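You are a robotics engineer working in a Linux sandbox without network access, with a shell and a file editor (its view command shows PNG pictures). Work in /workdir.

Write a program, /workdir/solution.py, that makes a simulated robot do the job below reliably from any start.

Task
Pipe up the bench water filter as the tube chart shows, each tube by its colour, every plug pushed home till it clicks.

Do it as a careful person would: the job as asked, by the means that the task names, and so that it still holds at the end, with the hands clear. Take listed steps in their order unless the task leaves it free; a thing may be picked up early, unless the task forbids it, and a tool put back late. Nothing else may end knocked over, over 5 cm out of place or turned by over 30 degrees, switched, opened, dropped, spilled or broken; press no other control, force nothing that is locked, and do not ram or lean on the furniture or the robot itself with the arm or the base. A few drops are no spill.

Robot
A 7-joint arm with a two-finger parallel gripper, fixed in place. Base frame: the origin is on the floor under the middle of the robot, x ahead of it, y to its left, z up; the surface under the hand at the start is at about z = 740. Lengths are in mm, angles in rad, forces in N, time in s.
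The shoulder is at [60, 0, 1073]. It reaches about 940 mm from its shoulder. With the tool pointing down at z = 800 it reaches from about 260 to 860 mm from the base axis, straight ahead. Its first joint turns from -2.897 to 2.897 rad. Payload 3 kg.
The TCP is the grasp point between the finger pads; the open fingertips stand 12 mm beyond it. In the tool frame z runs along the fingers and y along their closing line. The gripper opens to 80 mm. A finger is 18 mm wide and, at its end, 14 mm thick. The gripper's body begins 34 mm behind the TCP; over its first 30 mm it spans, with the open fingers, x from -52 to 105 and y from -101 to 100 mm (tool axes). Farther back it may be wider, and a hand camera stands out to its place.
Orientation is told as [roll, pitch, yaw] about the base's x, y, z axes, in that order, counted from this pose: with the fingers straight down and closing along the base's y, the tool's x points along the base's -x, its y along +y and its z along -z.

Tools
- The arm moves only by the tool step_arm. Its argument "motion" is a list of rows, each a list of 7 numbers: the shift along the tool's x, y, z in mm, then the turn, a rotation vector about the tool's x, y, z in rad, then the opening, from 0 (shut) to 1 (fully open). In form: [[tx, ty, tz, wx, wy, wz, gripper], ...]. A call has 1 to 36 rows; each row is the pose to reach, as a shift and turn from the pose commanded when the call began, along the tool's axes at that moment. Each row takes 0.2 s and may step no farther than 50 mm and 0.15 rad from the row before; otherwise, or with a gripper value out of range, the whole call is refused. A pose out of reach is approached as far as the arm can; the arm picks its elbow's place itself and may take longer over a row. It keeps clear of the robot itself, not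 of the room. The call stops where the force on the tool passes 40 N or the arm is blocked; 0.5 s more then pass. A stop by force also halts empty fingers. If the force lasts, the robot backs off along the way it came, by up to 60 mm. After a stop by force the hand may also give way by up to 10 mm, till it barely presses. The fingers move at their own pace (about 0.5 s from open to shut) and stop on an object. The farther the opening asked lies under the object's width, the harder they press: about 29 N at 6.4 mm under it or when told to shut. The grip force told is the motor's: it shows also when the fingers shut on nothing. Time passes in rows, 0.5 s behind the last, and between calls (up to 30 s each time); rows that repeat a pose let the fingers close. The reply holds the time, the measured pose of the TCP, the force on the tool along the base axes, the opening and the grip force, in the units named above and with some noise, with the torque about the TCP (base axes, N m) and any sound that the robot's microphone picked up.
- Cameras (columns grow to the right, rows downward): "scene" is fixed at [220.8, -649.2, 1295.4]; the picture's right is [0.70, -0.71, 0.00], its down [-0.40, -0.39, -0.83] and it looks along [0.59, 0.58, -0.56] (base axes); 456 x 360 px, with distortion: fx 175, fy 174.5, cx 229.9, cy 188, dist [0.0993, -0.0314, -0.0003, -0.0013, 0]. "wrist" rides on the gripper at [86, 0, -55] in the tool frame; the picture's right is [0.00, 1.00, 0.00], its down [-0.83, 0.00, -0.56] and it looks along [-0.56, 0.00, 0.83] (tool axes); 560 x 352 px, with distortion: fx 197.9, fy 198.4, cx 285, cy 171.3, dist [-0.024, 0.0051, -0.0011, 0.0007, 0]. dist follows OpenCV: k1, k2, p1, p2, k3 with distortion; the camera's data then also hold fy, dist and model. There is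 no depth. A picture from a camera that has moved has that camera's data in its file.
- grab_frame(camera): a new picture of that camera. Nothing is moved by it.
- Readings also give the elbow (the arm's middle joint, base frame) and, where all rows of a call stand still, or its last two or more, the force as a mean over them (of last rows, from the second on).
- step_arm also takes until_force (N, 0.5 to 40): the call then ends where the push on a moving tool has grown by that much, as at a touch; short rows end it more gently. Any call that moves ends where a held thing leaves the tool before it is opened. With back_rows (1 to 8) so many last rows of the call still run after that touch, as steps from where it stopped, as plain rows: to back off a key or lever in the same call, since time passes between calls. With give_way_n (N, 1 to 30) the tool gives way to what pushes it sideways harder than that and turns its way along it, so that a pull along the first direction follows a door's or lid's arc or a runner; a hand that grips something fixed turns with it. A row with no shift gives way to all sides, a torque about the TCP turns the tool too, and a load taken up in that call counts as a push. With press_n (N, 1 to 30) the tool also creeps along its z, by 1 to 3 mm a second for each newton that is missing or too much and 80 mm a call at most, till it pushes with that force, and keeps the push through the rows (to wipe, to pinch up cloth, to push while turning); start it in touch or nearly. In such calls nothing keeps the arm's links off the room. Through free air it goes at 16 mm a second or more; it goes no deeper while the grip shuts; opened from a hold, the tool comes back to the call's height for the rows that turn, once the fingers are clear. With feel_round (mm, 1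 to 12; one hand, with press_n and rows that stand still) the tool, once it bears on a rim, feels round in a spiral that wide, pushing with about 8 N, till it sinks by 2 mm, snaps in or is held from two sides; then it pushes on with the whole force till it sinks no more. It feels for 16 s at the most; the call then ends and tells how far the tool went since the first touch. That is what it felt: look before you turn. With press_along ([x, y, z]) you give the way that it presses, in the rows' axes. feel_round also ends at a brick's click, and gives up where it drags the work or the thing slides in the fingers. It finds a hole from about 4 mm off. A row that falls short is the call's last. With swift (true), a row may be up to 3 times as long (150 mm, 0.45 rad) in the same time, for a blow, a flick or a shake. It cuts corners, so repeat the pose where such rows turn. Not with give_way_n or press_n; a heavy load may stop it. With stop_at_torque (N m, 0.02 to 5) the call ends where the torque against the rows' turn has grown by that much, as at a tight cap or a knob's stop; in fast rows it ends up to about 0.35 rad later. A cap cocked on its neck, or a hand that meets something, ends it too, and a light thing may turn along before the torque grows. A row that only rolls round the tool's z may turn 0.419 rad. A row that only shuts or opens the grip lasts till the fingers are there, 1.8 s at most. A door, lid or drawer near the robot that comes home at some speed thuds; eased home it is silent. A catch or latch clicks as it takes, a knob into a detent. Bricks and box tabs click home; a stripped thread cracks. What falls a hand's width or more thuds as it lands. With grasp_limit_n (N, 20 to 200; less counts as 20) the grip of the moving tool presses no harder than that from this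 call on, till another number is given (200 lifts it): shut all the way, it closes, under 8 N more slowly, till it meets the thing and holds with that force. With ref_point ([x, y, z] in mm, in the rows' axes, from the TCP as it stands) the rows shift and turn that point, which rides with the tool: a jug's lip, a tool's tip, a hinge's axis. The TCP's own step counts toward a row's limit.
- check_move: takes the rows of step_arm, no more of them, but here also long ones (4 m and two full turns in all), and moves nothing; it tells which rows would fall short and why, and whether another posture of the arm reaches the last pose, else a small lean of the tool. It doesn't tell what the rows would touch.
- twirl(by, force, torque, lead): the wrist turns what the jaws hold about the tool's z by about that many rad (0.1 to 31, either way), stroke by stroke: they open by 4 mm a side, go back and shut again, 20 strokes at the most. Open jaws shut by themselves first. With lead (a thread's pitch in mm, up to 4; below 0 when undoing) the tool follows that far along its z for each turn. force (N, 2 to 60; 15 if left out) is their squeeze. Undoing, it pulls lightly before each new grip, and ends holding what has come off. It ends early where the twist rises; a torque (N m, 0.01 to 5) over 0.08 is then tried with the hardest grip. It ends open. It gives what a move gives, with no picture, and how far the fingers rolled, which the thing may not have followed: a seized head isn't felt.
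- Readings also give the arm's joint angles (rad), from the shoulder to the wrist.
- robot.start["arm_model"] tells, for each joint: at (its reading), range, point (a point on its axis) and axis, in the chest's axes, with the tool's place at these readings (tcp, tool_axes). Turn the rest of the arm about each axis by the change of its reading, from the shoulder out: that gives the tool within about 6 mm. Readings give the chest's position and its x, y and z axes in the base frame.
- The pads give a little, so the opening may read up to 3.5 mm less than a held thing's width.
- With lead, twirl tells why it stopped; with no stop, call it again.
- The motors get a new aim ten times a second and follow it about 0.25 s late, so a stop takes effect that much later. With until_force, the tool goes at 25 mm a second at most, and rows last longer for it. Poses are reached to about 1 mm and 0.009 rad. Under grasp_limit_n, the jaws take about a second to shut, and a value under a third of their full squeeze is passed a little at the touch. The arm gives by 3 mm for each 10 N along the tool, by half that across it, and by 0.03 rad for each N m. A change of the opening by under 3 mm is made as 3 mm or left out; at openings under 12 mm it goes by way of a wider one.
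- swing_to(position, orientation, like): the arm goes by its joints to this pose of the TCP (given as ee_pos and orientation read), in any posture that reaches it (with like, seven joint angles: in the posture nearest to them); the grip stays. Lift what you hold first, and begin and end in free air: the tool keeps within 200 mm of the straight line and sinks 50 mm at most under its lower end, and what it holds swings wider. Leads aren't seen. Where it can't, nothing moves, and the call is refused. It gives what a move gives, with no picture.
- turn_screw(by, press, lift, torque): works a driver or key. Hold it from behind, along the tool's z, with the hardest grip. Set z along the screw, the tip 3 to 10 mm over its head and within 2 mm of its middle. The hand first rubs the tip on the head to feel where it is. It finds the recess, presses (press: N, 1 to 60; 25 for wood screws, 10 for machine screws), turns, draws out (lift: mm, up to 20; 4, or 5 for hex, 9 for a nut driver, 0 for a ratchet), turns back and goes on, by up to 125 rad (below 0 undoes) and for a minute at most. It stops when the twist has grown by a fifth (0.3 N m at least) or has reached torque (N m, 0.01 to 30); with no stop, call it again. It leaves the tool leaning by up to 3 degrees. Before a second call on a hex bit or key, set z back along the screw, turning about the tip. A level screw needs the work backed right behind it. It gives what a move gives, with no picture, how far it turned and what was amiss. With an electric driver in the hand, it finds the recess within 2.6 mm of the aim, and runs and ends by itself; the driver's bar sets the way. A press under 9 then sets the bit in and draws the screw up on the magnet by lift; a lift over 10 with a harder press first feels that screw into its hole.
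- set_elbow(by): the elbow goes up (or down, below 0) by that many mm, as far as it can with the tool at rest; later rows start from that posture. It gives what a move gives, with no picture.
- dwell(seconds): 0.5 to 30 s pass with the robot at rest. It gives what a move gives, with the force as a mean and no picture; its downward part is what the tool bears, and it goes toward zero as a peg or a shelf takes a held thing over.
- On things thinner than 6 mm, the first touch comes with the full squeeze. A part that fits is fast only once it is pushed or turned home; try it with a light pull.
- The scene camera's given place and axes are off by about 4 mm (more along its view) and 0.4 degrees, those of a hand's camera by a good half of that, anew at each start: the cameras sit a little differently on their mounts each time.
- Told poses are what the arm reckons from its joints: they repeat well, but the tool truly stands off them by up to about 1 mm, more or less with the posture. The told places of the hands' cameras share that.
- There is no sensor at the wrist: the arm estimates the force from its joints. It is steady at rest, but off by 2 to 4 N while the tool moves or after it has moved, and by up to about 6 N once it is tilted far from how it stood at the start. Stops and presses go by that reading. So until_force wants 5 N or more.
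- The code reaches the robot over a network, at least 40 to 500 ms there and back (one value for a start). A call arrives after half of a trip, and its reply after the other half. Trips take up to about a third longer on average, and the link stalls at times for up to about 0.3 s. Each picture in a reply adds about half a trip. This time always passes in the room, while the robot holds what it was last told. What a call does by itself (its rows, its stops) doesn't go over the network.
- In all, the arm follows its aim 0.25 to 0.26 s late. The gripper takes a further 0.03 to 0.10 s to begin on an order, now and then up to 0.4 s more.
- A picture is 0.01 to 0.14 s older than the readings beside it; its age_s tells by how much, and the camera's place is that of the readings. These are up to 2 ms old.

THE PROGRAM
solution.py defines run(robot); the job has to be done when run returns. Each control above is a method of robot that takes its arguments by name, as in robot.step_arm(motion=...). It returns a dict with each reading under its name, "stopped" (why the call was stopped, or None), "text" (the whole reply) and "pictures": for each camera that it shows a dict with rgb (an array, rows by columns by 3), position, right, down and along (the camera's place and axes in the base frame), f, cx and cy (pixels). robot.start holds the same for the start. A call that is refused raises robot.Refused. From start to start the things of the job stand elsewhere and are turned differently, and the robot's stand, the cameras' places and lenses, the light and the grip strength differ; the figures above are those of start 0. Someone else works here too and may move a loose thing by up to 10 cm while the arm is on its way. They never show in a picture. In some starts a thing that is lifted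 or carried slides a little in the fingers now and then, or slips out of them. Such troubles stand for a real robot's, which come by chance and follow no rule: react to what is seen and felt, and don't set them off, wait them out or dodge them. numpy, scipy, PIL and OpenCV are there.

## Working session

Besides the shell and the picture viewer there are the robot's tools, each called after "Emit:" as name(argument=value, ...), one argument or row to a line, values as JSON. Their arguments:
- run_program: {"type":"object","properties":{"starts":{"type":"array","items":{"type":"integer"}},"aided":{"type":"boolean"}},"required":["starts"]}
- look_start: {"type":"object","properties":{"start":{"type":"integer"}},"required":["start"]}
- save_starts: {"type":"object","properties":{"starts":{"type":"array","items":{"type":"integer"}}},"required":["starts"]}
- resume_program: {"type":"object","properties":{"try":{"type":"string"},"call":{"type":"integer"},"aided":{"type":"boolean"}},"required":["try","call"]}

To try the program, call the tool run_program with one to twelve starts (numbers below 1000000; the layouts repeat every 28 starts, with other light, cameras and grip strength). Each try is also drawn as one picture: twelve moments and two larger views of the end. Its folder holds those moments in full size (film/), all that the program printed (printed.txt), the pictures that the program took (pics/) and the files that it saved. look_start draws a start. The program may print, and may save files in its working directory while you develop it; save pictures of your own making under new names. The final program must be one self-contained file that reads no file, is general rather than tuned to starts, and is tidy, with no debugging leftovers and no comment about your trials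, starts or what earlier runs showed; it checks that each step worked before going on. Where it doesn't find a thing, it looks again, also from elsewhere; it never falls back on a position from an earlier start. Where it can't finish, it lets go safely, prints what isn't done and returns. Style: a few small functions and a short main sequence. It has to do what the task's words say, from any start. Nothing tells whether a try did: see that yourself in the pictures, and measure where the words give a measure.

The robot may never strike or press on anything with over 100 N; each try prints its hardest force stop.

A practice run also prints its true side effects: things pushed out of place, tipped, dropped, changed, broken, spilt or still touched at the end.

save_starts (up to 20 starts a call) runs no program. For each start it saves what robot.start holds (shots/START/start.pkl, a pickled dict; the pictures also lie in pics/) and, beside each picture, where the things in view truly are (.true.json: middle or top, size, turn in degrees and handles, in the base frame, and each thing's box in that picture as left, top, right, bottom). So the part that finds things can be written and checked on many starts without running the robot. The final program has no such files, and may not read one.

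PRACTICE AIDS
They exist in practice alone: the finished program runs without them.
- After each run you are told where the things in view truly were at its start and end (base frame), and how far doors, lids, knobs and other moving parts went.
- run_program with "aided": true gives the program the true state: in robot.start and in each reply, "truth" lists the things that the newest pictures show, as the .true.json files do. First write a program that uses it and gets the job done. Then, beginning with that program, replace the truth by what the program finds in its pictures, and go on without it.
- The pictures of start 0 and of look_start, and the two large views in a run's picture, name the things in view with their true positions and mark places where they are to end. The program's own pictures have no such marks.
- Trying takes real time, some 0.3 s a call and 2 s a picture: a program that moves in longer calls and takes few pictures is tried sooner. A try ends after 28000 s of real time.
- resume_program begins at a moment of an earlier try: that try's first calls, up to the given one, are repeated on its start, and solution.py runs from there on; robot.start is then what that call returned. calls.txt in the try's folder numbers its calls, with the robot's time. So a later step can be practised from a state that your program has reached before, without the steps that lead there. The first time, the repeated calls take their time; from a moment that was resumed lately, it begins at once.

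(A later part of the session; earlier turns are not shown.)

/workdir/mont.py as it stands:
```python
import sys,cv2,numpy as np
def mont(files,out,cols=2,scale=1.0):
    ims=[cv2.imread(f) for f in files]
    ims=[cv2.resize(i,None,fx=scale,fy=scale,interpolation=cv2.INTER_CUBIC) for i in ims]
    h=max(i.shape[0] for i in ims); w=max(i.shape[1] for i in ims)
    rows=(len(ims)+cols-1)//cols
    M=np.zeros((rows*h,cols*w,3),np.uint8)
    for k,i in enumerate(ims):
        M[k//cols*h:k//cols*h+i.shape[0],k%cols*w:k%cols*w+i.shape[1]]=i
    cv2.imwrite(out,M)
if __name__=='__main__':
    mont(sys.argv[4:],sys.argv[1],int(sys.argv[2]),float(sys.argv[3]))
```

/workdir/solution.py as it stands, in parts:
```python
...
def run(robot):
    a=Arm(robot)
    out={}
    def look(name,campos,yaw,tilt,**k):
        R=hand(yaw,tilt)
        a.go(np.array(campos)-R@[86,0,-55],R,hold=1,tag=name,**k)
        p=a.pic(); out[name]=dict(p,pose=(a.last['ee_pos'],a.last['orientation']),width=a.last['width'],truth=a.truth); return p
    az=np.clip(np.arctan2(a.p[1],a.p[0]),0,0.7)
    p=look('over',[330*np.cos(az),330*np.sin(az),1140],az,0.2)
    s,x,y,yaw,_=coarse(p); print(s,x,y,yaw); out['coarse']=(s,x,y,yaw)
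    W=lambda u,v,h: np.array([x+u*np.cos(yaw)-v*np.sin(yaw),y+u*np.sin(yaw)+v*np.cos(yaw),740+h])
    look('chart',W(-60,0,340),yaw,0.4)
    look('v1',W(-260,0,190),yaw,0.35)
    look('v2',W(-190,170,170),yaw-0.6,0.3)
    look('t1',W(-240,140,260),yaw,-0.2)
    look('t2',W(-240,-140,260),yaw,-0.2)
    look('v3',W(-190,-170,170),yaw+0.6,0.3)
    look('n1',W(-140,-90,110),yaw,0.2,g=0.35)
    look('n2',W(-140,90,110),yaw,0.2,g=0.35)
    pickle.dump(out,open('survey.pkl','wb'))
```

Emit:
run_program(
  starts=[0,1,2,3,4,5,6,7,8,9,10,11],
  aided=true,
)

```text
start 0: the program ran to its end; ended at 19 s after 18 calls; force stops 0; side effects: none; picture: runs/007_start0/film.png
truly, at the start (base frame, mm): red tube middle [405.0, 173.0, 746.0]; red tube plug middle [486.0, 243.0, 748.0], turned -80.0 degrees; red tube plug middle [508.0, 144.0, 749.0], turned -75.0 degrees; yellow tube middle [485.0, 123.0, 744.0]; yellow tube plug middle [579.0, 179.0, 748.0], turned -89.0 degrees; yellow tube plug middle [580.0, 69.0, 748.0], turned -89.0 degrees; green tube middle [415.0, -6.0, 744.0]; green tube plug middle [523.0, 16.0, 748.0], turned -109.0 degrees; green tube plug middle [487.0, -89.0, 748.0], turned -109.0 degrees; blue tube middle [419.0, -336.0, 744.0]; blue tube plug middle [491.0, -253.0, 748.0], turned -71.0 degrees; blue tube plug middle [526.0, -358.0, 748.0], turned -71.0 degrees
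truly, at the end (base frame, mm): red tube middle [405.0, 173.0, 746.0]; red tube plug middle [508.0, 144.0, 749.0], turned -75.0 degrees; yellow tube middle [485.0, 123.0, 744.0]; yellow tube plug middle [579.0, 179.0, 748.0], turned -89.0 degrees; yellow tube plug middle [580.0, 69.0, 748.0], turned -89.0 degrees; green tube middle [415.0, -6.0, 744.0]; green tube plug middle [523.0, 16.0, 748.0], turned -109.0 degrees; green tube plug middle [487.0, -89.0, 748.0], turned -109.0 degrees; blue tube middle [419.0, -336.0, 744.0]; blue tube plug middle [491.0, -253.0, 748.0], turned -71.0 degrees; blue tube plug middle [526.0, -358.0, 748.0], turned -71.0 degrees; tube chart middle [931.0, 17.0, 903.0], turned -90.0 degrees
over 1.6 [ 423.6   37.4 1103.2] [423.7, 37.2, 1102.2] [0.0, -0.197, 0.085] F [0.7, -0.8, -1.0] T [0.11, 0.02, -0.08] w 80.0 0.1  {}
0.99366397 635.0 -45.0 -0.017453292519943295
chart 4.5 [ 675.6  -45.7 1062.8] [675.5, -45.9, 1062.8] [0.0, -0.394, -0.016] F [0.9, -0.5, 0.6] T [-0.03, 0.01, -0.23] w 80.0 0.0  {}
v1 6.8 [474.7 -42.2 907.8] [474.3, -42.6, 907.6] [0.0, -0.349, -0.016] F [-0.2, 0.1, 0.5] T [0.06, 0.03, -0.15] w 80.0 0.0  {}
v2 8.6 [528.2  71.3 882.9] [528.4, 71.3, 882.6] [-0.004, -0.298, -0.616] F [0.2, 0.5, -0.5] T [0.0, -0.08, -0.22] w 80.0 0.1  {}
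t1 10.7 [470.8  97.9 929. ] [470.5, 98.0, 929.5] [-0.002, 0.203, -0.016] F [1.4, 0.0, -0.3] T [0.21, 0.17, -0.14] w 80.0 0.0  {}
t2 13.1 [ 465.9 -182.1  929. ] [465.7, -182.7, 928.9] [-0.002, 0.203, -0.017] F [1.2, -1.0, -1.0] T [0.25, 0.2, -0.12] w 80.0 0.1  {}
v3 15.2 [ 524.2 -157.5  882.9] [524.3, -158.0, 882.5] [0.0, -0.293, 0.583] F [0.7, 0.4, 0.2] T [-0.13, -0.05, -0.11] w 80.0 0.1  {}
n1 17.1 [ 588.6 -134.2  813.2] [588.4, -134.5, 813.0] [-0.003, -0.196, -0.016] F [0.4, -0.8, -0.9] T [0.0, -0.04, 0.01] w 27.5 0.0  {}
n2 19.0 [591.8  45.8 813.2] [591.1, 46.0, 813.2] [0.0, -0.201, -0.016] F [-0.5, -0.5, 1.0] T [0.09, -0.14, -0.08] w 27.5 0.1  {}

start 1: the program ran to its end; ended at 22 s after 18 calls; force stops 0; side effects: none; picture: runs/007_start1/film.png
truly, at the start (base frame, mm): red tube middle [342.0, 339.0, 744.0]; red tube plug middle [321.0, 446.0, 748.0], turned -19.0 degrees; red tube plug middle [425.0, 409.0, 748.0], turned -19.0 degrees; yellow tube middle [503.0, 296.0, 744.0]; yellow tube plug middle [511.0, 408.0, 748.0], turned -36.0 degrees; yellow tube plug middle [615.0, 328.0, 748.0], turned -46.0 degrees; green tube middle [510.0, 265.0, 746.0]; green tube plug middle [584.0, 333.0, 748.0], turned -76.0 degrees; green tube plug middle [605.0, 279.0, 748.0], turned -50.0 degrees; blue tube middle [647.0, 160.0, 744.0]; blue tube plug middle [724.0, 237.0, 748.0], turned -75.0 degrees; blue tube plug middle [752.0, 131.0, 748.0], turned -75.0 degrees
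truly, at the end (base frame, mm): red tube middle [342.0, 339.0, 744.0]; red tube plug middle [321.0, 446.0, 748.0], turned -19.0 degrees; red tube plug middle [425.0, 409.0, 748.0], turned -19.0 degrees; yellow tube middle [503.0, 296.0, 744.0]; yellow tube plug middle [511.0, 408.0, 748.0], turned -36.0 degrees; yellow tube plug middle [615.0, 328.0, 748.0], turned -46.0 degrees; green tube plug middle [584.0, 333.0, 748.0], turned -76.0 degrees; tube chart middle [744.0, 744.0, 903.0], turned -37.0 degrees
over 2.0 [ 325.2  273.9 1103.2] [324.8, 274.0, 1103.2] [0.004, -0.197, 0.7] F [0.1, -0.6, 1.7] T [0.11, 0.18, 0.05] w 79.9 0.0  {}
0.96555084 595.0 455.0 0.767944870877505
chart 5.9 [ 624.2  483.2 1062.8] [624.3, 483.2, 1062.0] [0.0, -0.396, 0.766] F [-1.7, -0.6, 0.3] T [-0.14, 0.04, 0.23] w 79.9 0.0  {}
v1 8.3 [479.7 343.6 907.8] [479.1, 342.4, 907.3] [0.004, -0.351, 0.768] F [-0.8, -1.5, 1.0] T [0.21, 0.21, 0.33] w 79.9 0.0  {}
v2 10.3 [437.3 461.8 882.9] [436.6, 461.4, 882.8] [-0.004, -0.3, 0.17] F [0.5, -2.5, 0.5] T [0.31, 0.17, 0.2] w 79.9 0.1  {}
t1 12.5 [377.9 439.9 929. ] [377.6, 439.7, 929.4] [0.004, 0.197, 0.768] F [1.5, -1.3, 0.3] T [0.05, 0.17, 0.04] w 79.9 0.0  {}
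t2 15.1 [572.4 238.5 929. ] [571.7, 237.8, 928.6] [-0.002, 0.199, 0.766] F [-0.6, -0.7, 1.3] T [0.18, -0.05, 0.14] w 79.9 0.0  {}
v3 17.3 [596.2 297.1 882.9] [596.1, 296.5, 883.0] [0.0, -0.3, 1.365] F [-0.2, -1.9, 1.4] T [0.18, 0.05, 0.2] w 79.9 0.1  {}
n1 19.3 [625.3 359.1 813.2] [624.8, 358.8, 812.6] [-0.004, -0.201, 0.766] F [-1.5, -3.1, 1.0] T [0.2, -0.01, 0.08] w 28.2 0.1  {}
n2 21.5 [500.3 488.6 813.2] [499.7, 488.1, 812.8] [-0.002, -0.201, 0.768] F [-0.9, -1.5, -0.5] T [0.11, -0.11, 0.24] w 28.2 0.1  {}

start 2: the program ran to its end; ended at 22 s after 18 calls; force stops 0; side effects: none; picture: runs/007_start2/film.png
truly, at the start (base frame, mm): red tube middle [295.0, 273.0, 746.0]; red tube plug middle [316.0, 378.0, 748.0], turned -41.0 degrees; red tube plug middle [392.0, 314.0, 749.0], turned -36.0 degrees; yellow tube middle [367.0, 303.0, 744.0]; yellow tube plug middle [424.0, 396.0, 748.0], turned -61.0 degrees; yellow tube plug middle [477.0, 300.0, 748.0], turned -61.0 degrees; green tube middle [492.0, 120.0, 744.0]; green tube plug middle [495.0, 230.0, 748.0], turned -32.0 degrees; green tube plug middle [589.0, 173.0, 748.0], turned -31.0 degrees; blue tube middle [623.0, 27.0, 744.0]; blue tube plug middle [648.0, 133.0, 748.0], turned -43.0 degrees; blue tube plug middle [728.0, 58.0, 748.0], turned -43.0 degrees
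truly, at the end (base frame, mm): red tube middle [295.0, 273.0, 746.0]; red tube plug middle [316.0, 378.0, 748.0], turned -41.0 degrees; red tube plug middle [392.0, 314.0, 749.0], turned -36.0 degrees; yellow tube middle [367.0, 303.0, 744.0]; yellow tube plug middle [424.0, 396.0, 748.0], turned -61.0 degrees; yellow tube plug middle [477.0, 300.0, 748.0], turned -61.0 degrees; green tube middle [492.0, 120.0, 744.0]; green tube plug middle [495.0, 230.0, 748.0], turned -32.0 degrees; blue tube middle [623.0, 27.0, 744.0]; blue tube plug middle [648.0, 133.0, 748.0], turned -43.0 degrees; tube chart middle [749.0, 631.0, 903.0], turned -43.0 degrees
over 2.0 [ 325.2  273.9 1103.2] [325.0, 273.7, 1103.0] [-0.003, -0.201, 0.7] F [-0.2, 0.1, 1.4] T [-0.01, 0.08, -0.1] w 79.9 0.0  {}
0.8751255 550.0 340.0 0.767944870877505
chart 5.3 [ 579.2  368.2 1062.8] [579.1, 367.7, 1062.3] [0.004, -0.398, 0.764] F [0.5, -0.1, 0.5] T [0.05, -0.03, -0.07] w 79.9 0.0  {}
v1 7.7 [434.7 228.6 907.8] [434.2, 228.3, 907.8] [0.0, -0.354, 0.768] F [1.8, 0.3, 2.4] T [0.06, 0.29, 0.05] w 79.9 0.0  {}
v2 9.9 [392.3 346.8 882.9] [392.4, 347.1, 882.6] [-0.004, -0.297, 0.17] F [-1.2, 1.2, 1.5] T [-0.03, -0.16, -0.28] w 79.9 0.0  {}
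t1 12.2 [332.9 324.9 929. ] [332.3, 325.0, 929.2] [0.005, 0.201, 0.768] F [0.9, 0.2, 0.5] T [0.07, 0.06, -0.06] w 79.9 0.1  {}
t2 14.8 [527.4 123.5 929. ] [526.9, 123.1, 929.1] [-0.002, 0.201, 0.768] F [-0.2, 0.0, 1.8] T [0.16, -0.09, -0.04] w 79.9 0.0  {}
v3 17.1 [551.2 182.1 882.9] [551.4, 181.9, 883.1] [-0.006, -0.297, 1.368] F [0.7, 1.6, 1.6] T [-0.19, 0.04, 0.0] w 79.9 0.1  {}
n1 19.2 [580.3 244.1 813.2] [579.5, 243.9, 813.5] [-0.002, -0.199, 0.766] F [-0.3, 0.7, 1.6] T [0.03, -0.14, -0.2] w 27.6 0.1  {}
n2 21.3 [455.3 373.6 813.2] [455.0, 373.4, 813.1] [-0.003, -0.199, 0.768] F [0.5, 0.1, 1.6] T [0.05, 0.03, -0.1] w 27.6 0.1  {}

start 3: the program ran to its end; ended at 25 s after 18 calls; force stops 0; side effects: none; picture: runs/007_start3/film.png
truly, at the start (base frame, mm): red tube middle [305.0, 414.0, 745.0]; red tube plug middle [359.0, 513.0, 748.0], turned -58.0 degrees; red tube plug middle [416.0, 405.0, 749.0], turned -65.0 degrees; yellow tube middle [427.0, 378.0, 744.0]; yellow tube plug middle [420.0, 487.0, 748.0], turned -27.0 degrees; yellow tube plug middle [519.0, 438.0, 748.0], turned -27.0 degrees; green tube middle [541.0, 253.0, 744.0]; green tube plug middle [554.0, 362.0, 748.0], turned -37.0 degrees; green tube plug middle [642.0, 296.0, 748.0], turned -37.0 degrees; blue tube middle [613.0, 135.0, 744.0]; blue tube plug middle [662.0, 233.0, 748.0], turned -56.0 degrees; blue tube plug middle [723.0, 141.0, 748.0], turned -56.0 degrees
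truly, at the end (base frame, mm): red tube middle [305.0, 414.0, 745.0]; red tube plug middle [359.0, 513.0, 748.0], turned -58.0 degrees; red tube plug middle [416.0, 405.0, 749.0], turned -65.0 degrees; yellow tube middle [427.0, 378.0, 744.0]; yellow tube plug middle [420.0, 487.0, 748.0], turned -27.0 degrees; yellow tube plug middle [519.0, 438.0, 748.0], turned -27.0 degrees; green tube middle [541.0, 253.0, 744.0]; green tube plug middle [554.0, 362.0, 748.0], turned -37.0 degrees; blue tube middle [613.0, 135.0, 744.0]; tube chart middle [847.0, 681.0, 903.0], turned -47.0 degrees
over 2.0 [ 325.2  273.9 1103.2] [324.9, 274.0, 1103.0] [0.004, -0.202, 0.698] F [-0.7, 0.4, -0.6] T [-0.08, -0.09, -0.06] w 80.0 0.1  {}
0.97823286 590.0 450.0 0.767944870877505
chart 6.2 [ 619.2  478.2 1062.8] [618.5, 477.9, 1062.1] [0.0, -0.401, 0.771] F [-1.5, -0.8, -1.8] T [0.06, -0.36, -0.07] w 80.0 0.2  {}
v1 9.0 [474.7 338.6 907.8] [474.5, 338.8, 907.8] [0.002, -0.352, 0.77] F [-0.9, -0.2, 0.6] T [-0.12, -0.16, -0.1] w 80.0 0.0  {}
v2 11.3 [432.3 456.8 882.9] [432.7, 456.9, 882.6] [0.0, -0.296, 0.164] F [-0.1, -1.4, -1.1] T [-0.09, -0.19, -0.09] w 80.0 0.1  {}
t1 13.9 [372.9 434.9 929. ] [373.2, 434.4, 929.2] [-0.002, 0.199, 0.768] F [-1.0, 1.6, -1.1] T [-0.25, -0.06, -0.04] w 80.0 0.0  {}
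t2 16.9 [567.4 233.5 929. ] [567.5, 232.8, 928.7] [-0.002, 0.199, 0.768] F [-1.5, 0.2, -0.7] T [-0.11, -0.31, 0.02] w 80.0 0.1  {}
v3 19.4 [591.2 292.1 882.9] [591.1, 291.8, 883.1] [-0.003, -0.297, 1.367] F [-2.1, -0.4, -0.8] T [0.04, -0.39, -0.05] w 80.0 0.1  {}
n1 21.8 [620.3 354.1 813.2] [620.3, 354.6, 813.6] [-0.002, -0.201, 0.766] F [0.3, 0.4, -0.8] T [-0.06, -0.21, -0.11] w 27.5 0.1  {}
n2 24.1 [495.3 483.6 813.2] [495.1, 483.5, 813.2] [-0.002, -0.202, 0.768] F [-1.1, -1.2, 0.2] T [0.1, -0.28, -0.18] w 27.5 0.1  {}

start 4: the program ran to its end; ended at 24 s after 18 calls; force stops 0; side effects: none; picture: runs/007_start4/film.png
truly, at the start (base frame, mm): red tube middle [260.0, 319.0, 744.0]; red tube plug middle [308.0, 417.0, 748.0], turned -56.0 degrees; red tube plug middle [369.0, 325.0, 748.0], turned -56.0 degrees; yellow tube middle [507.0, 139.0, 746.0]; yellow tube plug middle [492.0, 238.0, 748.0], turned -24.0 degrees; yellow tube plug middle [568.0, 223.0, 748.0], turned -6.0 degrees; green tube middle [510.0, 116.0, 744.0]; green tube plug middle [545.0, 225.0, 748.0], turned -46.0 degrees; green tube plug middle [616.0, 133.0, 748.0], turned -49.0 degrees; blue tube middle [606.0, -10.0, 744.0]; blue tube plug middle [628.0, 97.0, 748.0], turned -42.0 degrees; blue tube plug middle [710.0, 24.0, 748.0], turned -42.0 degrees
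truly, at the end (base frame, mm): red tube middle [260.0, 319.0, 744.0]; red tube plug middle [369.0, 325.0, 748.0], turned -56.0 degrees; yellow tube middle [507.0, 139.0, 746.0]; yellow tube plug middle [492.0, 238.0, 748.0], turned -24.0 degrees; yellow tube plug middle [568.0, 223.0, 748.0], turned -6.0 degrees; green tube middle [510.0, 116.0, 744.0]; green tube plug middle [545.0, 225.0, 748.0], turned -46.0 degrees; green tube plug middle [616.0, 133.0, 748.0], turned -49.0 degrees; blue tube middle [606.0, -10.0, 744.0]; blue tube plug middle [628.0, 97.0, 748.0], turned -42.0 degrees; blue tube plug middle [710.0, 24.0, 748.0], turned -42.0 degrees; tube chart middle [831.0, 486.0, 903.0], turned -54.0 degrees
over 2.0 [ 325.2  273.9 1103.2] [325.0, 273.8, 1102.9] [0.0, -0.202, 0.7] F [0.7, 0.3, 0.8] T [-0.19, -0.05, 0.21] w 80.1 0.0  {}
0.96379614 590.0 315.0 0.767944870877505
chart 5.8 [ 619.2  343.2 1062.8] [619.3, 343.1, 1062.7] [0.0, -0.398, 0.77] F [1.5, -0.6, 0.8] T [0.03, 0.01, 0.21] w 80.1 0.0  {}
v1 8.6 [474.7 203.6 907.8] [474.1, 202.8, 907.5] [-0.002, -0.354, 0.766] F [0.9, 0.0, 0.5] T [0.19, 0.04, 0.22] w 80.1 0.2  {}
v2 10.9 [432.3 321.8 882.9] [432.0, 322.0, 882.7] [-0.003, -0.3, 0.169] F [0.0, 0.1, 0.8] T [-0.04, 0.2, 0.08] w 80.1 0.1  {}
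t1 13.4 [372.9 299.9 929. ] [372.8, 299.9, 929.1] [0.003, 0.201, 0.766] F [0.9, 0.2, -0.1] T [-0.08, -0.1, 0.12] w 80.1 0.1  {}
t2 16.4 [567.4  98.5 929. ] [567.0, 98.5, 928.9] [0.003, 0.201, 0.766] F [1.3, 0.1, -0.3] T [-0.06, 0.01, 0.13] w 80.1 0.1  {}
v3 18.9 [591.2 157.1 882.9] [590.8, 157.3, 883.1] [-0.005, -0.302, 1.366] F [-0.1, -1.2, 0.5] T [0.11, -0.14, 0.14] w 80.1 0.2  {}
n1 21.4 [620.3 219.1 813.2] [619.6, 219.5, 813.3] [-0.002, -0.199, 0.769] F [0.4, -1.2, -0.1] T [0.2, -0.14, 0.17] w 28.3 0.1  {}
n2 23.8 [495.3 348.6 813.2] [494.5, 349.0, 813.6] [-0.002, -0.201, 0.772] F [1.4, -1.3, 0.1] T [0.13, 0.0, 0.22] w 28.3 0.0  {}

start 5: the program ran to its end; ended at 22 s after 18 calls; force stops 0; side effects: none; picture: runs/007_start5/film.png
truly, at the start (base frame, mm): red tube middle [151.0, 485.0, 744.0]; red tube plug middle [221.0, 569.0, 748.0], turned -70.0 degrees; red tube plug middle [259.0, 466.0, 748.0], turned -70.0 degrees; yellow tube middle [305.0, 265.0, 744.0]; yellow tube plug middle [317.0, 374.0, 748.0], turned -36.0 degrees; yellow tube plug middle [406.0, 309.0, 748.0], turned -36.0 degrees; green tube middle [386.0, 128.0, 744.0]; green tube plug middle [393.0, 238.0, 748.0], turned -34.0 degrees; green tube plug middle [484.0, 176.0, 748.0], turned -34.0 degrees; blue tube middle [651.0, 120.0, 747.0]; blue tube plug middle [754.0, 87.0, 748.0], turned -78.0 degrees
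truly, at the end (base frame, mm): red tube middle [151.0, 485.0, 744.0]; red tube plug middle [221.0, 569.0, 748.0], turned -70.0 degrees; red tube plug middle [259.0, 466.0, 748.0], turned -70.0 degrees; yellow tube middle [305.0, 265.0, 744.0]; yellow tube plug middle [317.0, 374.0, 748.0], turned -36.0 degrees; yellow tube plug middle [406.0, 309.0, 748.0], turned -36.0 degrees; green tube middle [386.0, 128.0, 744.0]; green tube plug middle [393.0, 238.0, 748.0], turned -34.0 degrees; blue tube middle [651.0, 120.0, 747.0]; blue tube plug middle [754.0, 87.0, 748.0], turned -78.0 degrees; tube chart middle [626.0, 612.0, 903.0], turned -43.0 degrees
over 2.0 [ 325.2  273.9 1103.2] [325.3, 273.7, 1103.0] [0.004, -0.199, 0.698] F [0.2, -0.9, -0.1] T [0.03, 0.13, -0.06] w 80.0 0.1  {}
0.96619976 485.0 350.0 0.767944870877505
chart 5.2 [ 514.2  378.2 1062.8] [514.5, 378.7, 1062.8] [0.002, -0.4, 0.771] F [0.1, -2.3, -0.6] T [0.26, 0.17, -0.04] w 80.0 0.1  {}
v1 7.8 [369.7 238.6 907.8] [369.2, 239.3, 908.2] [0.0, -0.353, 0.768] F [1.7, -0.9, -0.6] T [0.08, 0.38, -0.03] w 80.0 0.0  {}
v2 10.0 [327.3 356.8 882.9] [327.1, 356.6, 882.7] [-0.003, -0.296, 0.169] F [0.7, -1.9, -0.1] T [0.2, 0.18, -0.13] w 80.0 0.1  {}
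t1 12.3 [267.9 334.9 929. ] [267.8, 334.9, 929.3] [0.005, 0.203, 0.771] F [1.8, -0.6, 0.3] T [0.02, 0.28, 0.01] w 80.0 0.1  {}
t2 15.1 [462.4 133.5 929. ] [462.9, 132.9, 928.8] [0.003, 0.204, 0.77] F [-0.2, 0.2, 0.4] T [-0.01, 0.03, -0.1] w 80.0 0.0  {}
v3 17.5 [486.2 192.1 882.9] [486.1, 192.0, 882.3] [-0.004, -0.297, 1.367] F [1.0, -1.0, 0.3] T [0.11, 0.27, 0.06] w 80.0 0.1  {}
n1 19.7 [515.3 254.1 813.2] [515.8, 254.2, 812.7] [0.0, -0.195, 0.768] F [0.8, -1.2, 0.3] T [0.03, 0.21, -0.13] w 27.8 0.1  {}
n2 21.9 [390.3 383.6 813.2] [389.8, 383.6, 812.7] [0.0, -0.197, 0.77] F [1.7, -1.6, 0.7] T [0.33, 0.33, -0.1] w 27.8 0.1  {}

start 6: the program ran to its end; ended at 24 s after 18 calls; force stops 0; side effects: none; picture: runs/007_start6/film.png
truly, at the start (base frame, mm): red tube middle [191.0, 491.0, 744.0]; red tube plug middle [274.0, 562.0, 748.0], turned -80.0 degrees; red tube plug middle [293.0, 453.0, 748.0], turned -80.0 degrees; yellow tube middle [328.0, 381.0, 744.0]; yellow tube plug middle [347.0, 489.0, 748.0], turned -40.0 degrees; yellow tube plug middle [431.0, 417.0, 748.0], turned -40.0 degrees; green tube middle [418.0, 283.0, 744.0]; green tube plug middle [460.0, 384.0, 748.0], turned -53.0 degrees; green tube plug middle [527.0, 296.0, 748.0], turned -52.0 degrees; blue tube middle [451.0, 117.0, 742.0]; blue tube plug middle [496.0, 217.0, 748.0], turned -55.0 degrees; blue tube plug middle [560.0, 127.0, 748.0], turned -55.0 degrees
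truly, at the end (base frame, mm): red tube middle [191.0, 491.0, 744.0]; red tube plug middle [274.0, 562.0, 748.0], turned -80.0 degrees; yellow tube middle [328.0, 381.0, 744.0]; yellow tube plug middle [347.0, 489.0, 748.0], turned -40.0 degrees; yellow tube plug middle [431.0, 417.0, 748.0], turned -40.0 degrees; green tube middle [418.0, 283.0, 744.0]; green tube plug middle [460.0, 384.0, 748.0], turned -53.0 degrees; green tube plug middle [527.0, 296.0, 748.0], turned -52.0 degrees; blue tube middle [451.0, 117.0, 742.0]; blue tube plug middle [496.0, 217.0, 748.0], turned -55.0 degrees; blue tube plug middle [560.0, 127.0, 748.0], turned -55.0 degrees; tube chart middle [806.0, 623.0, 903.0], turned -48.0 degrees
over 2.0 [ 325.2  273.9 1103.2] [325.6, 273.5, 1102.8] [-0.002, -0.197, 0.702] F [1.2, 0.8, 0.4] T [-0.16, 0.15, 0.14] w 80.0 0.0  {}
0.9656851 560.0 415.0 0.767944870877505
chart 5.8 [ 589.2  443.2 1062.8] [588.9, 443.6, 1062.5] [0.0, -0.399, 0.768] F [1.2, 0.3, 1.7] T [-0.13, 0.29, -0.01] w 80.0 0.1  {}
v1 8.4 [444.7 303.6 907.8] [445.0, 303.4, 908.1] [-0.004, -0.352, 0.77] F [-0.4, 1.0, -0.4] T [-0.19, 0.11, -0.04] w 80.0 0.1  {}
v2 10.8 [402.3 421.8 882.9] [402.1, 422.1, 883.0] [-0.005, -0.302, 0.169] F [0.6, 0.4, -0.4] T [-0.09, 0.04, 0.1] w 80.0 0.1  {}
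t1 13.3 [342.9 399.9 929. ] [343.1, 399.9, 929.8] [-0.002, 0.202, 0.768] F [0.3, 0.6, 0.4] T [-0.15, -0.16, 0.15] w 80.0 0.0  {}
t2 16.3 [537.4 198.5 929. ] [537.3, 198.2, 929.4] [-0.002, 0.2, 0.768] F [-0.3, 0.1, 1.0] T [-0.08, -0.1, -0.02] w 80.0 0.1  {}
v3 18.8 [561.2 257.1 882.9] [561.3, 257.0, 882.8] [-0.001, -0.302, 1.368] F [0.3, -0.9, 2.5] T [0.06, 0.09, 0.16] w 80.0 0.0  {}
n1 21.0 [590.3 319.1 813.2] [590.2, 318.9, 813.1] [0.0, -0.201, 0.764] F [0.3, 0.9, 2.1] T [-0.13, 0.01, -0.05] w 28.1 0.0  {}
n2 23.4 [465.3 448.6 813.2] [465.0, 448.4, 813.2] [0.0, -0.203, 0.766] F [1.2, 1.2, 0.7] T [-0.35, 0.14, 0.01] w 28.1 0.0  {}

start 7: the program ran to its end; ended at 25 s after 18 calls; force stops 0; side effects: none; picture: runs/007_start7/film.png
truly, at the start (base frame, mm): red tube middle [167.0, 404.0, 744.0]; red tube plug middle [221.0, 499.0, 748.0], turned -60.0 degrees; red tube plug middle [276.0, 403.0, 748.0], turned -60.0 degrees; yellow tube middle [363.0, 230.0, 748.0]; yellow tube plug middle [437.0, 314.0, 748.0], turned -72.0 degrees; yellow tube plug middle [472.0, 194.0, 748.0], turned -79.0 degrees; green tube middle [349.0, 227.0, 744.0]; green tube plug middle [386.0, 330.0, 748.0], turned -49.0 degrees; green tube plug middle [457.0, 246.0, 748.0], turned -50.0 degrees; blue tube middle [595.0, 33.0, 744.0]; blue tube plug middle [594.0, 143.0, 748.0], turned -30.0 degrees; blue tube plug middle [690.0, 88.0, 748.0], turned -30.0 degrees
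truly, at the end (base frame, mm): red tube middle [167.0, 404.0, 744.0]; red tube plug middle [221.0, 499.0, 748.0], turned -60.0 degrees; yellow tube middle [363.0, 230.0, 748.0]; yellow tube plug middle [437.0, 314.0, 748.0], turned -72.0 degrees; green tube plug middle [386.0, 330.0, 748.0], turned -49.0 degrees; blue tube middle [595.0, 33.0, 744.0]; blue tube plug middle [690.0, 88.0, 748.0], turned -30.0 degrees; tube chart middle [713.0, 621.0, 903.0], turned -37.0 degrees
over 2.5 [ 325.2  273.9 1103.2] [325.1, 273.4, 1102.6] [0.005, -0.2, 0.699] F [-0.4, 0.1, 0.5] T [-0.03, 0.12, -0.22] w 80.0 0.0  {}
0.9960902 520.0 380.0 0.767944870877505
chart 6.1 [ 549.2  408.2 1062.8] [548.8, 408.0, 1062.6] [-0.002, -0.4, 0.77] F [-0.9, 0.6, -0.8] T [-0.11, -0.05, -0.19] w 80.0 0.2  {}
v1 9.0 [404.7 268.6 907.8] [404.3, 268.6, 907.9] [0.0, -0.352, 0.765] F [-0.5, 0.2, -0.3] T [0.01, 0.2, -0.12] w 80.0 0.0  {}
v2 11.6 [362.3 386.8 882.9] [362.3, 386.9, 882.4] [0.0, -0.302, 0.164] F [1.1, 1.2, -0.6] T [-0.05, 0.13, -0.03] w 80.0 0.1  {}
t1 14.2 [302.9 364.9 929. ] [302.5, 364.4, 929.1] [-0.002, 0.197, 0.77] F [1.6, 0.3, 0.2] T [0.04, 0.3, -0.23] w 80.0 0.0  {}
t2 17.1 [497.4 163.5 929. ] [497.7, 163.0, 929.2] [-0.002, 0.197, 0.768] F [-0.4, 0.5, 1.3] T [-0.04, 0.1, -0.16] w 80.0 0.0  {}
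v3 19.8 [521.2 222.1 882.9] [521.2, 221.7, 882.9] [-0.005, -0.298, 1.37] F [0.3, -0.7, 1.7] T [0.03, 0.15, -0.05] w 80.0 0.0  {}
n1 22.2 [550.3 284.1 813.2] [550.7, 284.4, 813.5] [-0.002, -0.197, 0.772] F [-0.5, 0.8, -0.2] T [-0.12, -0.08, -0.08] w 27.4 0.1  {}
n2 24.7 [425.3 413.6 813.2] [425.4, 413.2, 813.5] [-0.002, -0.199, 0.77] F [1.1, 0.4, -0.7] T [0.14, 0.15, -0.11] w 27.4 0.0  {}

start 8: the program ran to its end; ended at 22 s after 18 calls; force stops 0; side effects: none; picture: runs/007_start8/film.png
truly, at the start (base frame, mm): red tube middle [156.0, 310.0, 744.0]; red tube plug middle [191.0, 414.0, 748.0], turned -50.0 degrees; red tube plug middle [268.0, 323.0, 748.0], turned -55.0 degrees; yellow tube middle [210.0, 392.0, 744.0]; yellow tube plug middle [278.0, 478.0, 748.0], turned -69.0 degrees; yellow tube plug middle [318.0, 376.0, 748.0], turned -68.0 degrees; green tube middle [372.0, 212.0, 746.0]; green tube plug middle [391.0, 317.0, 748.0], turned -42.0 degrees; green tube plug middle [475.0, 254.0, 748.0], turned -39.0 degrees; blue tube middle [435.0, 186.0, 744.0]; blue tube plug middle [472.0, 289.0, 748.0], turned -50.0 degrees; blue tube plug middle [543.0, 205.0, 748.0], turned -50.0 degrees
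truly, at the end (base frame, mm): red tube middle [156.0, 310.0, 744.0]; red tube plug middle [191.0, 414.0, 748.0], turned -50.0 degrees; yellow tube middle [210.0, 392.0, 744.0]; yellow tube plug middle [278.0, 478.0, 748.0], turned -69.0 degrees; yellow tube plug middle [318.0, 376.0, 748.0], turned -68.0 degrees; green tube middle [372.0, 212.0, 746.0]; green tube plug middle [391.0, 317.0, 748.0], turned -42.0 degrees; green tube plug middle [475.0, 254.0, 748.0], turned -39.0 degrees; blue tube middle [435.0, 186.0, 744.0]; blue tube plug middle [472.0, 289.0, 748.0], turned -50.0 degrees; blue tube plug middle [543.0, 205.0, 748.0], turned -50.0 degrees; tube chart middle [595.0, 656.0, 903.0], turned -40.0 degrees
over 2.4 [ 325.2  273.9 1103.2] [325.4, 273.4, 1103.2] [0.002, -0.197, 0.7] F [-1.6, 0.3, 0.9] T [0.04, -0.17, -0.1] w 80.1 0.1  {}
0.99114853 445.0 380.0 0.767944870877505
chart 5.6 [ 474.2  408.2 1062.8] [474.4, 408.0, 1063.1] [0.002, -0.398, 0.766] F [-2.8, 0.0, 1.6] T [-0.05, -0.18, -0.25] w 80.1 0.2  {}
v1 8.1 [329.7 268.6 907.8] [328.7, 268.4, 907.5] [0.005, -0.353, 0.768] F [-1.4, 0.5, 1.0] T [-0.13, -0.21, -0.06] w 80.1 0.0  {}
v2 10.3 [287.3 386.8 882.9] [287.5, 386.9, 882.4] [-0.002, -0.299, 0.17] F [-2.0, -0.1, 0.1] T [0.04, -0.33, -0.06] w 80.1 0.1  {}
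t1 12.6 [227.9 364.9 929. ] [227.6, 364.9, 929.2] [-0.002, 0.199, 0.768] F [0.3, -0.6, 1.2] T [0.11, -0.15, -0.13] w 80.1 0.1  {}
t2 15.1 [422.4 163.5 929. ] [422.1, 162.9, 928.9] [-0.002, 0.199, 0.766] F [0.0, -0.3, -0.1] T [0.05, -0.03, 0.04] w 80.1 0.1  {}
v3 17.4 [446.2 222.1 882.9] [446.2, 222.0, 882.5] [-0.002, -0.3, 1.37] F [-0.6, -0.4, 1.2] T [0.05, -0.02, -0.05] w 80.1 0.1  {}
n1 19.6 [475.3 284.1 813.2] [475.1, 284.4, 813.4] [0.002, -0.199, 0.766] F [-0.7, -0.6, 2.2] T [0.02, -0.07, 0.04] w 27.7 0.1  {}
n2 21.7 [350.3 413.6 813.2] [350.0, 413.4, 813.2] [0.0, -0.199, 0.768] F [-0.9, 0.8, 1.6] T [-0.02, -0.09, 0.05] w 27.7 0.0  {}

start 9: the program ran to its end; ended at 20 s after 18 calls; force stops 0; side effects: none; picture: runs/007_start9/film.png
truly, at the start (base frame, mm): red tube middle [260.0, 360.0, 746.0]; red tube plug middle [309.0, 453.0, 748.0], turned -57.0 degrees; red tube plug middle [362.0, 381.0, 749.0], turned -48.0 degrees; yellow tube middle [341.0, 317.0, 744.0]; yellow tube plug middle [344.0, 426.0, 748.0], turned -32.0 degrees; yellow tube plug middle [437.0, 368.0, 748.0], turned -32.0 degrees; green tube middle [397.0, 207.0, 744.0]; green tube plug middle [464.0, 294.0, 748.0], turned -68.0 degrees; green tube plug middle [506.0, 192.0, 748.0], turned -67.0 degrees; blue tube middle [632.0, 34.0, 744.0]; blue tube plug middle [588.0, 134.0, 748.0], turned -7.0 degrees; blue tube plug middle [698.0, 121.0, 748.0], turned -7.0 degrees
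truly, at the end (base frame, mm): red tube middle [260.0, 360.0, 746.0]; red tube plug middle [309.0, 453.0, 748.0], turned -57.0 degrees; red tube plug middle [362.0, 381.0, 749.0], turned -48.0 degrees; yellow tube middle [341.0, 317.0, 744.0]; yellow tube plug middle [344.0, 426.0, 748.0], turned -32.0 degrees; yellow tube plug middle [437.0, 368.0, 748.0], turned -32.0 degrees; green tube middle [397.0, 207.0, 744.0]; green tube plug middle [464.0, 294.0, 748.0], turned -68.0 degrees; blue tube middle [632.0, 34.0, 744.0]; blue tube plug middle [588.0, 134.0, 748.0], turned -7.0 degrees; blue tube plug middle [698.0, 121.0, 748.0], turned -7.0 degrees; tube chart middle [793.0, 516.0, 903.0], turned -62.0 degrees
over 1.4 [ 418.    78.1 1103.2] [417.7, 78.0, 1103.4] [0.0, -0.204, 0.187] F [1.9, 0.2, 0.0] T [0.07, 0.29, 0.0] w 80.1 0.0  {}
0.96592456 520.0 380.0 0.767944870877505
chart 4.8 [ 549.2  408.2 1062.8] [548.9, 408.0, 1062.3] [-0.002, -0.401, 0.768] F [2.8, -0.6, 1.4] T [-0.02, 0.36, -0.03] w 80.1 0.0  {}
v1 7.1 [404.7 268.6 907.8] [404.3, 268.3, 908.2] [0.003, -0.353, 0.768] F [1.9, 1.6, 1.6] T [-0.2, 0.31, 0.07] w 80.1 0.1  {}
v2 9.2 [362.3 386.8 882.9] [362.0, 387.2, 883.2] [0.002, -0.298, 0.168] F [3.5, -0.8, 2.6] T [0.14, 0.42, -0.05] w 80.1 0.2  {}
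t1 11.3 [302.9 364.9 929. ] [302.4, 364.5, 929.4] [0.002, 0.201, 0.77] F [0.7, 0.1, 2.3] T [0.15, 0.03, 0.1] w 80.1 0.1  {}
t2 13.6 [497.4 163.5 929. ] [497.1, 162.6, 929.6] [0.003, 0.201, 0.77] F [0.4, -0.6, 0.8] T [0.02, 0.06, 0.06] w 80.1 0.1  {}
v3 15.7 [521.2 222.1 882.9] [521.8, 221.8, 883.4] [-0.004, -0.297, 1.367] F [0.8, -0.9, 2.3] T [0.01, 0.14, 0.1] w 80.1 0.1  {}
n1 17.6 [550.3 284.1 813.2] [550.1, 284.3, 813.6] [-0.002, -0.196, 0.766] F [1.4, -1.4, 0.5] T [0.09, 0.13, 0.01] w 27.5 0.0  {}
n2 19.5 [425.3 413.6 813.2] [424.5, 413.3, 813.3] [-0.002, -0.196, 0.768] F [3.4, -1.3, 0.3] T [0.16, 0.25, 0.06] w 27.5 0.0  {}

start 10: the program ran to its end; ended at 20 s after 18 calls; force stops 0; side effects: none; picture: runs/007_start10/film.png
truly, at the start (base frame, mm): red tube middle [270.0, 370.0, 746.0]; red tube plug middle [333.0, 452.0, 748.0], turned -68.0 degrees; red tube plug middle [371.0, 382.0, 748.0], turned -53.0 degrees; yellow tube middle [340.0, 347.0, 744.0]; yellow tube plug middle [394.0, 443.0, 748.0], turned -61.0 degrees; yellow tube plug middle [450.0, 346.0, 748.0], turned -60.0 degrees; green tube middle [423.0, 178.0, 744.0]; green tube plug middle [474.0, 275.0, 748.0], turned -58.0 degrees; green tube plug middle [532.0, 181.0, 748.0], turned -58.0 degrees; blue tube middle [571.0, 115.0, 744.0]; blue tube plug middle [617.0, 215.0, 748.0], turned -55.0 degrees; blue tube plug middle [680.0, 125.0, 748.0], turned -55.0 degrees
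truly, at the end (base frame, mm): red tube middle [270.0, 370.0, 746.0]; red tube plug middle [333.0, 452.0, 748.0], turned -68.0 degrees; red tube plug middle [371.0, 382.0, 748.0], turned -53.0 degrees; yellow tube middle [340.0, 347.0, 744.0]; yellow tube plug middle [394.0, 443.0, 748.0], turned -61.0 degrees; yellow tube plug middle [450.0, 346.0, 748.0], turned -60.0 degrees; green tube middle [423.0, 178.0, 744.0]; green tube plug middle [474.0, 275.0, 748.0], turned -58.0 degrees; blue tube middle [571.0, 115.0, 744.0]; blue tube plug middle [617.0, 215.0, 748.0], turned -55.0 degrees; blue tube plug middle [680.0, 125.0, 748.0], turned -55.0 degrees; tube chart middle [771.0, 549.0, 903.0], turned -53.0 degrees
over 2.2 [ 325.2  273.9 1103.2] [324.9, 273.2, 1102.9] [0.002, -0.202, 0.702] F [-1.4, -2.5, 1.2] T [0.41, -0.17, -0.06] w 80.2 0.0  {}
0.9585699 520.0 370.0 0.767944870877505
chart 5.3 [ 549.2  398.2 1062.8] [549.7, 397.8, 1063.0] [-0.005, -0.4, 0.773] F [-3.7, -2.1, -1.6] T [0.29, -0.62, -0.07] w 80.2 0.0  {}
v1 7.6 [404.7 258.6 907.8] [404.7, 258.3, 908.5] [-0.002, -0.351, 0.77] F [0.3, -1.4, -0.2] T [0.24, 0.0, 0.03] w 80.2 0.0  {}
v2 9.4 [362.3 376.8 882.9] [361.9, 377.1, 882.9] [0.0, -0.304, 0.167] F [-1.6, -1.3, 0.1] T [0.24, -0.15, -0.04] w 80.2 0.1  {}
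t1 11.5 [302.9 354.9 929. ] [302.7, 354.7, 929.0] [0.003, 0.199, 0.766] F [-1.8, -2.3, 1.8] T [0.47, -0.25, -0.25] w 80.2 0.1  {}
t2 13.7 [497.4 153.5 929. ] [497.9, 153.0, 929.3] [0.003, 0.199, 0.768] F [-0.6, -2.1, -0.9] T [0.18, -0.04, -0.11] w 80.2 0.1  {}
v3 15.8 [521.2 212.1 882.9] [521.0, 211.5, 882.7] [-0.005, -0.3, 1.363] F [0.2, -1.3, 1.5] T [0.19, -0.14, 0.22] w 80.2 0.0  {}
n1 17.6 [550.3 274.1 813.2] [549.9, 273.8, 813.8] [0.0, -0.202, 0.768] F [-1.5, -2.9, -0.3] T [0.44, -0.34, -0.02] w 28.1 0.0  {}
n2 19.5 [425.3 403.6 813.2] [425.3, 403.4, 813.2] [-0.002, -0.203, 0.769] F [-2.9, -2.3, 0.4] T [0.37, -0.46, -0.2] w 28.1 0.1  {}

start 11: the program ran to its end; ended at 24 s after 18 calls; force stops 0; side effects: none; picture: runs/007_start11/film.png
truly, at the start (base frame, mm): red tube middle [261.0, 373.0, 744.0]; red tube plug middle [348.0, 438.0, 748.0], turned -83.0 degrees; red tube plug middle [361.0, 329.0, 748.0], turned -83.0 degrees; yellow tube middle [512.0, 94.0, 744.0]; yellow tube plug middle [522.0, 204.0, 748.0], turned -36.0 degrees; yellow tube plug middle [611.0, 139.0, 748.0], turned -36.0 degrees; green tube middle [546.0, 49.0, 746.0]; green tube plug middle [557.0, 157.0, 748.0], turned -35.0 degrees; green tube plug middle [640.0, 100.0, 748.0], turned -31.0 degrees; blue tube middle [645.0, -117.0, 744.0]; blue tube plug middle [634.0, -8.0, 748.0], turned -24.0 degrees; blue tube plug middle [735.0, -53.0, 748.0], turned -24.0 degrees
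truly, at the end (base frame, mm): red tube middle [261.0, 373.0, 744.0]; red tube plug middle [348.0, 438.0, 748.0], turned -83.0 degrees; red tube plug middle [361.0, 329.0, 748.0], turned -83.0 degrees; yellow tube middle [512.0, 94.0, 744.0]; yellow tube plug middle [522.0, 204.0, 748.0], turned -36.0 degrees; yellow tube plug middle [611.0, 139.0, 748.0], turned -36.0 degrees; green tube middle [546.0, 49.0, 746.0]; green tube plug middle [557.0, 157.0, 748.0], turned -35.0 degrees; tube chart middle [849.0, 421.0, 903.0], turned -45.0 degrees
over 1.5 [ 424.7   20.3 1103.2] [424.0, 20.3, 1102.8] [0.004, -0.197, 0.043] F [-0.5, -0.1, 0.1] T [-0.24, -0.06, 0.22] w 80.0 0.1  {}
0.9799181 590.0 245.0 0.767944870877505
chart 5.5 [ 619.2  273.2 1062.8] [619.1, 273.0, 1062.4] [-0.002, -0.398, 0.766] F [0.5, 0.2, 0.6] T [-0.19, 0.18, 0.09] w 80.0 0.0  {}
v1 8.3 [474.7 133.6 907.8] [474.1, 133.2, 907.9] [0.0, -0.349, 0.768] F [1.5, 0.5, 1.1] T [-0.01, 0.27, 0.02] w 80.0 0.0  {}
v2 10.9 [432.3 251.8 882.9] [431.7, 251.7, 882.7] [-0.003, -0.298, 0.171] F [0.3, 1.0, -1.0] T [-0.12, 0.06, 0.18] w 80.0 0.2  {}
t1 13.5 [372.9 229.9 929. ] [372.5, 229.8, 929.6] [0.0, 0.199, 0.77] F [1.4, 0.2, 0.5] T [-0.04, -0.11, 0.09] w 80.0 0.0  {}
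t2 16.5 [567.4  28.5 929. ] [567.0, 28.0, 928.9] [0.0, 0.199, 0.768] F [-0.6, 1.0, -0.9] T [-0.17, -0.18, 0.05] w 80.0 0.0  {}
v3 19.1 [591.2  87.1 882.9] [590.7, 86.8, 883.1] [0.002, -0.302, 1.363] F [-0.7, -0.1, 0.4] T [-0.03, -0.18, -0.03] w 80.0 0.0  {}
n1 21.5 [620.3 149.1 813.2] [619.6, 149.3, 813.0] [0.002, -0.199, 0.768] F [-0.9, 0.4, 1.4] T [-0.12, -0.08, -0.01] w 28.4 0.1  {}
n2 23.9 [495.3 278.6 813.2] [494.8, 277.7, 813.2] [0.002, -0.199, 0.768] F [0.1, -1.0, -0.2] T [0.02, 0.06, 0.08] w 28.4 0.1  {}
```

```bash
cd /workdir; sed -i 's/,tag=name//; s/print(s,x,y,yaw); //' solution.py; python3 mont.py tmp/b.png 3 1.1 $(ls runs/007_start4/pics/*wrist.png | tail -n +2)
```

```text
(no output)
```

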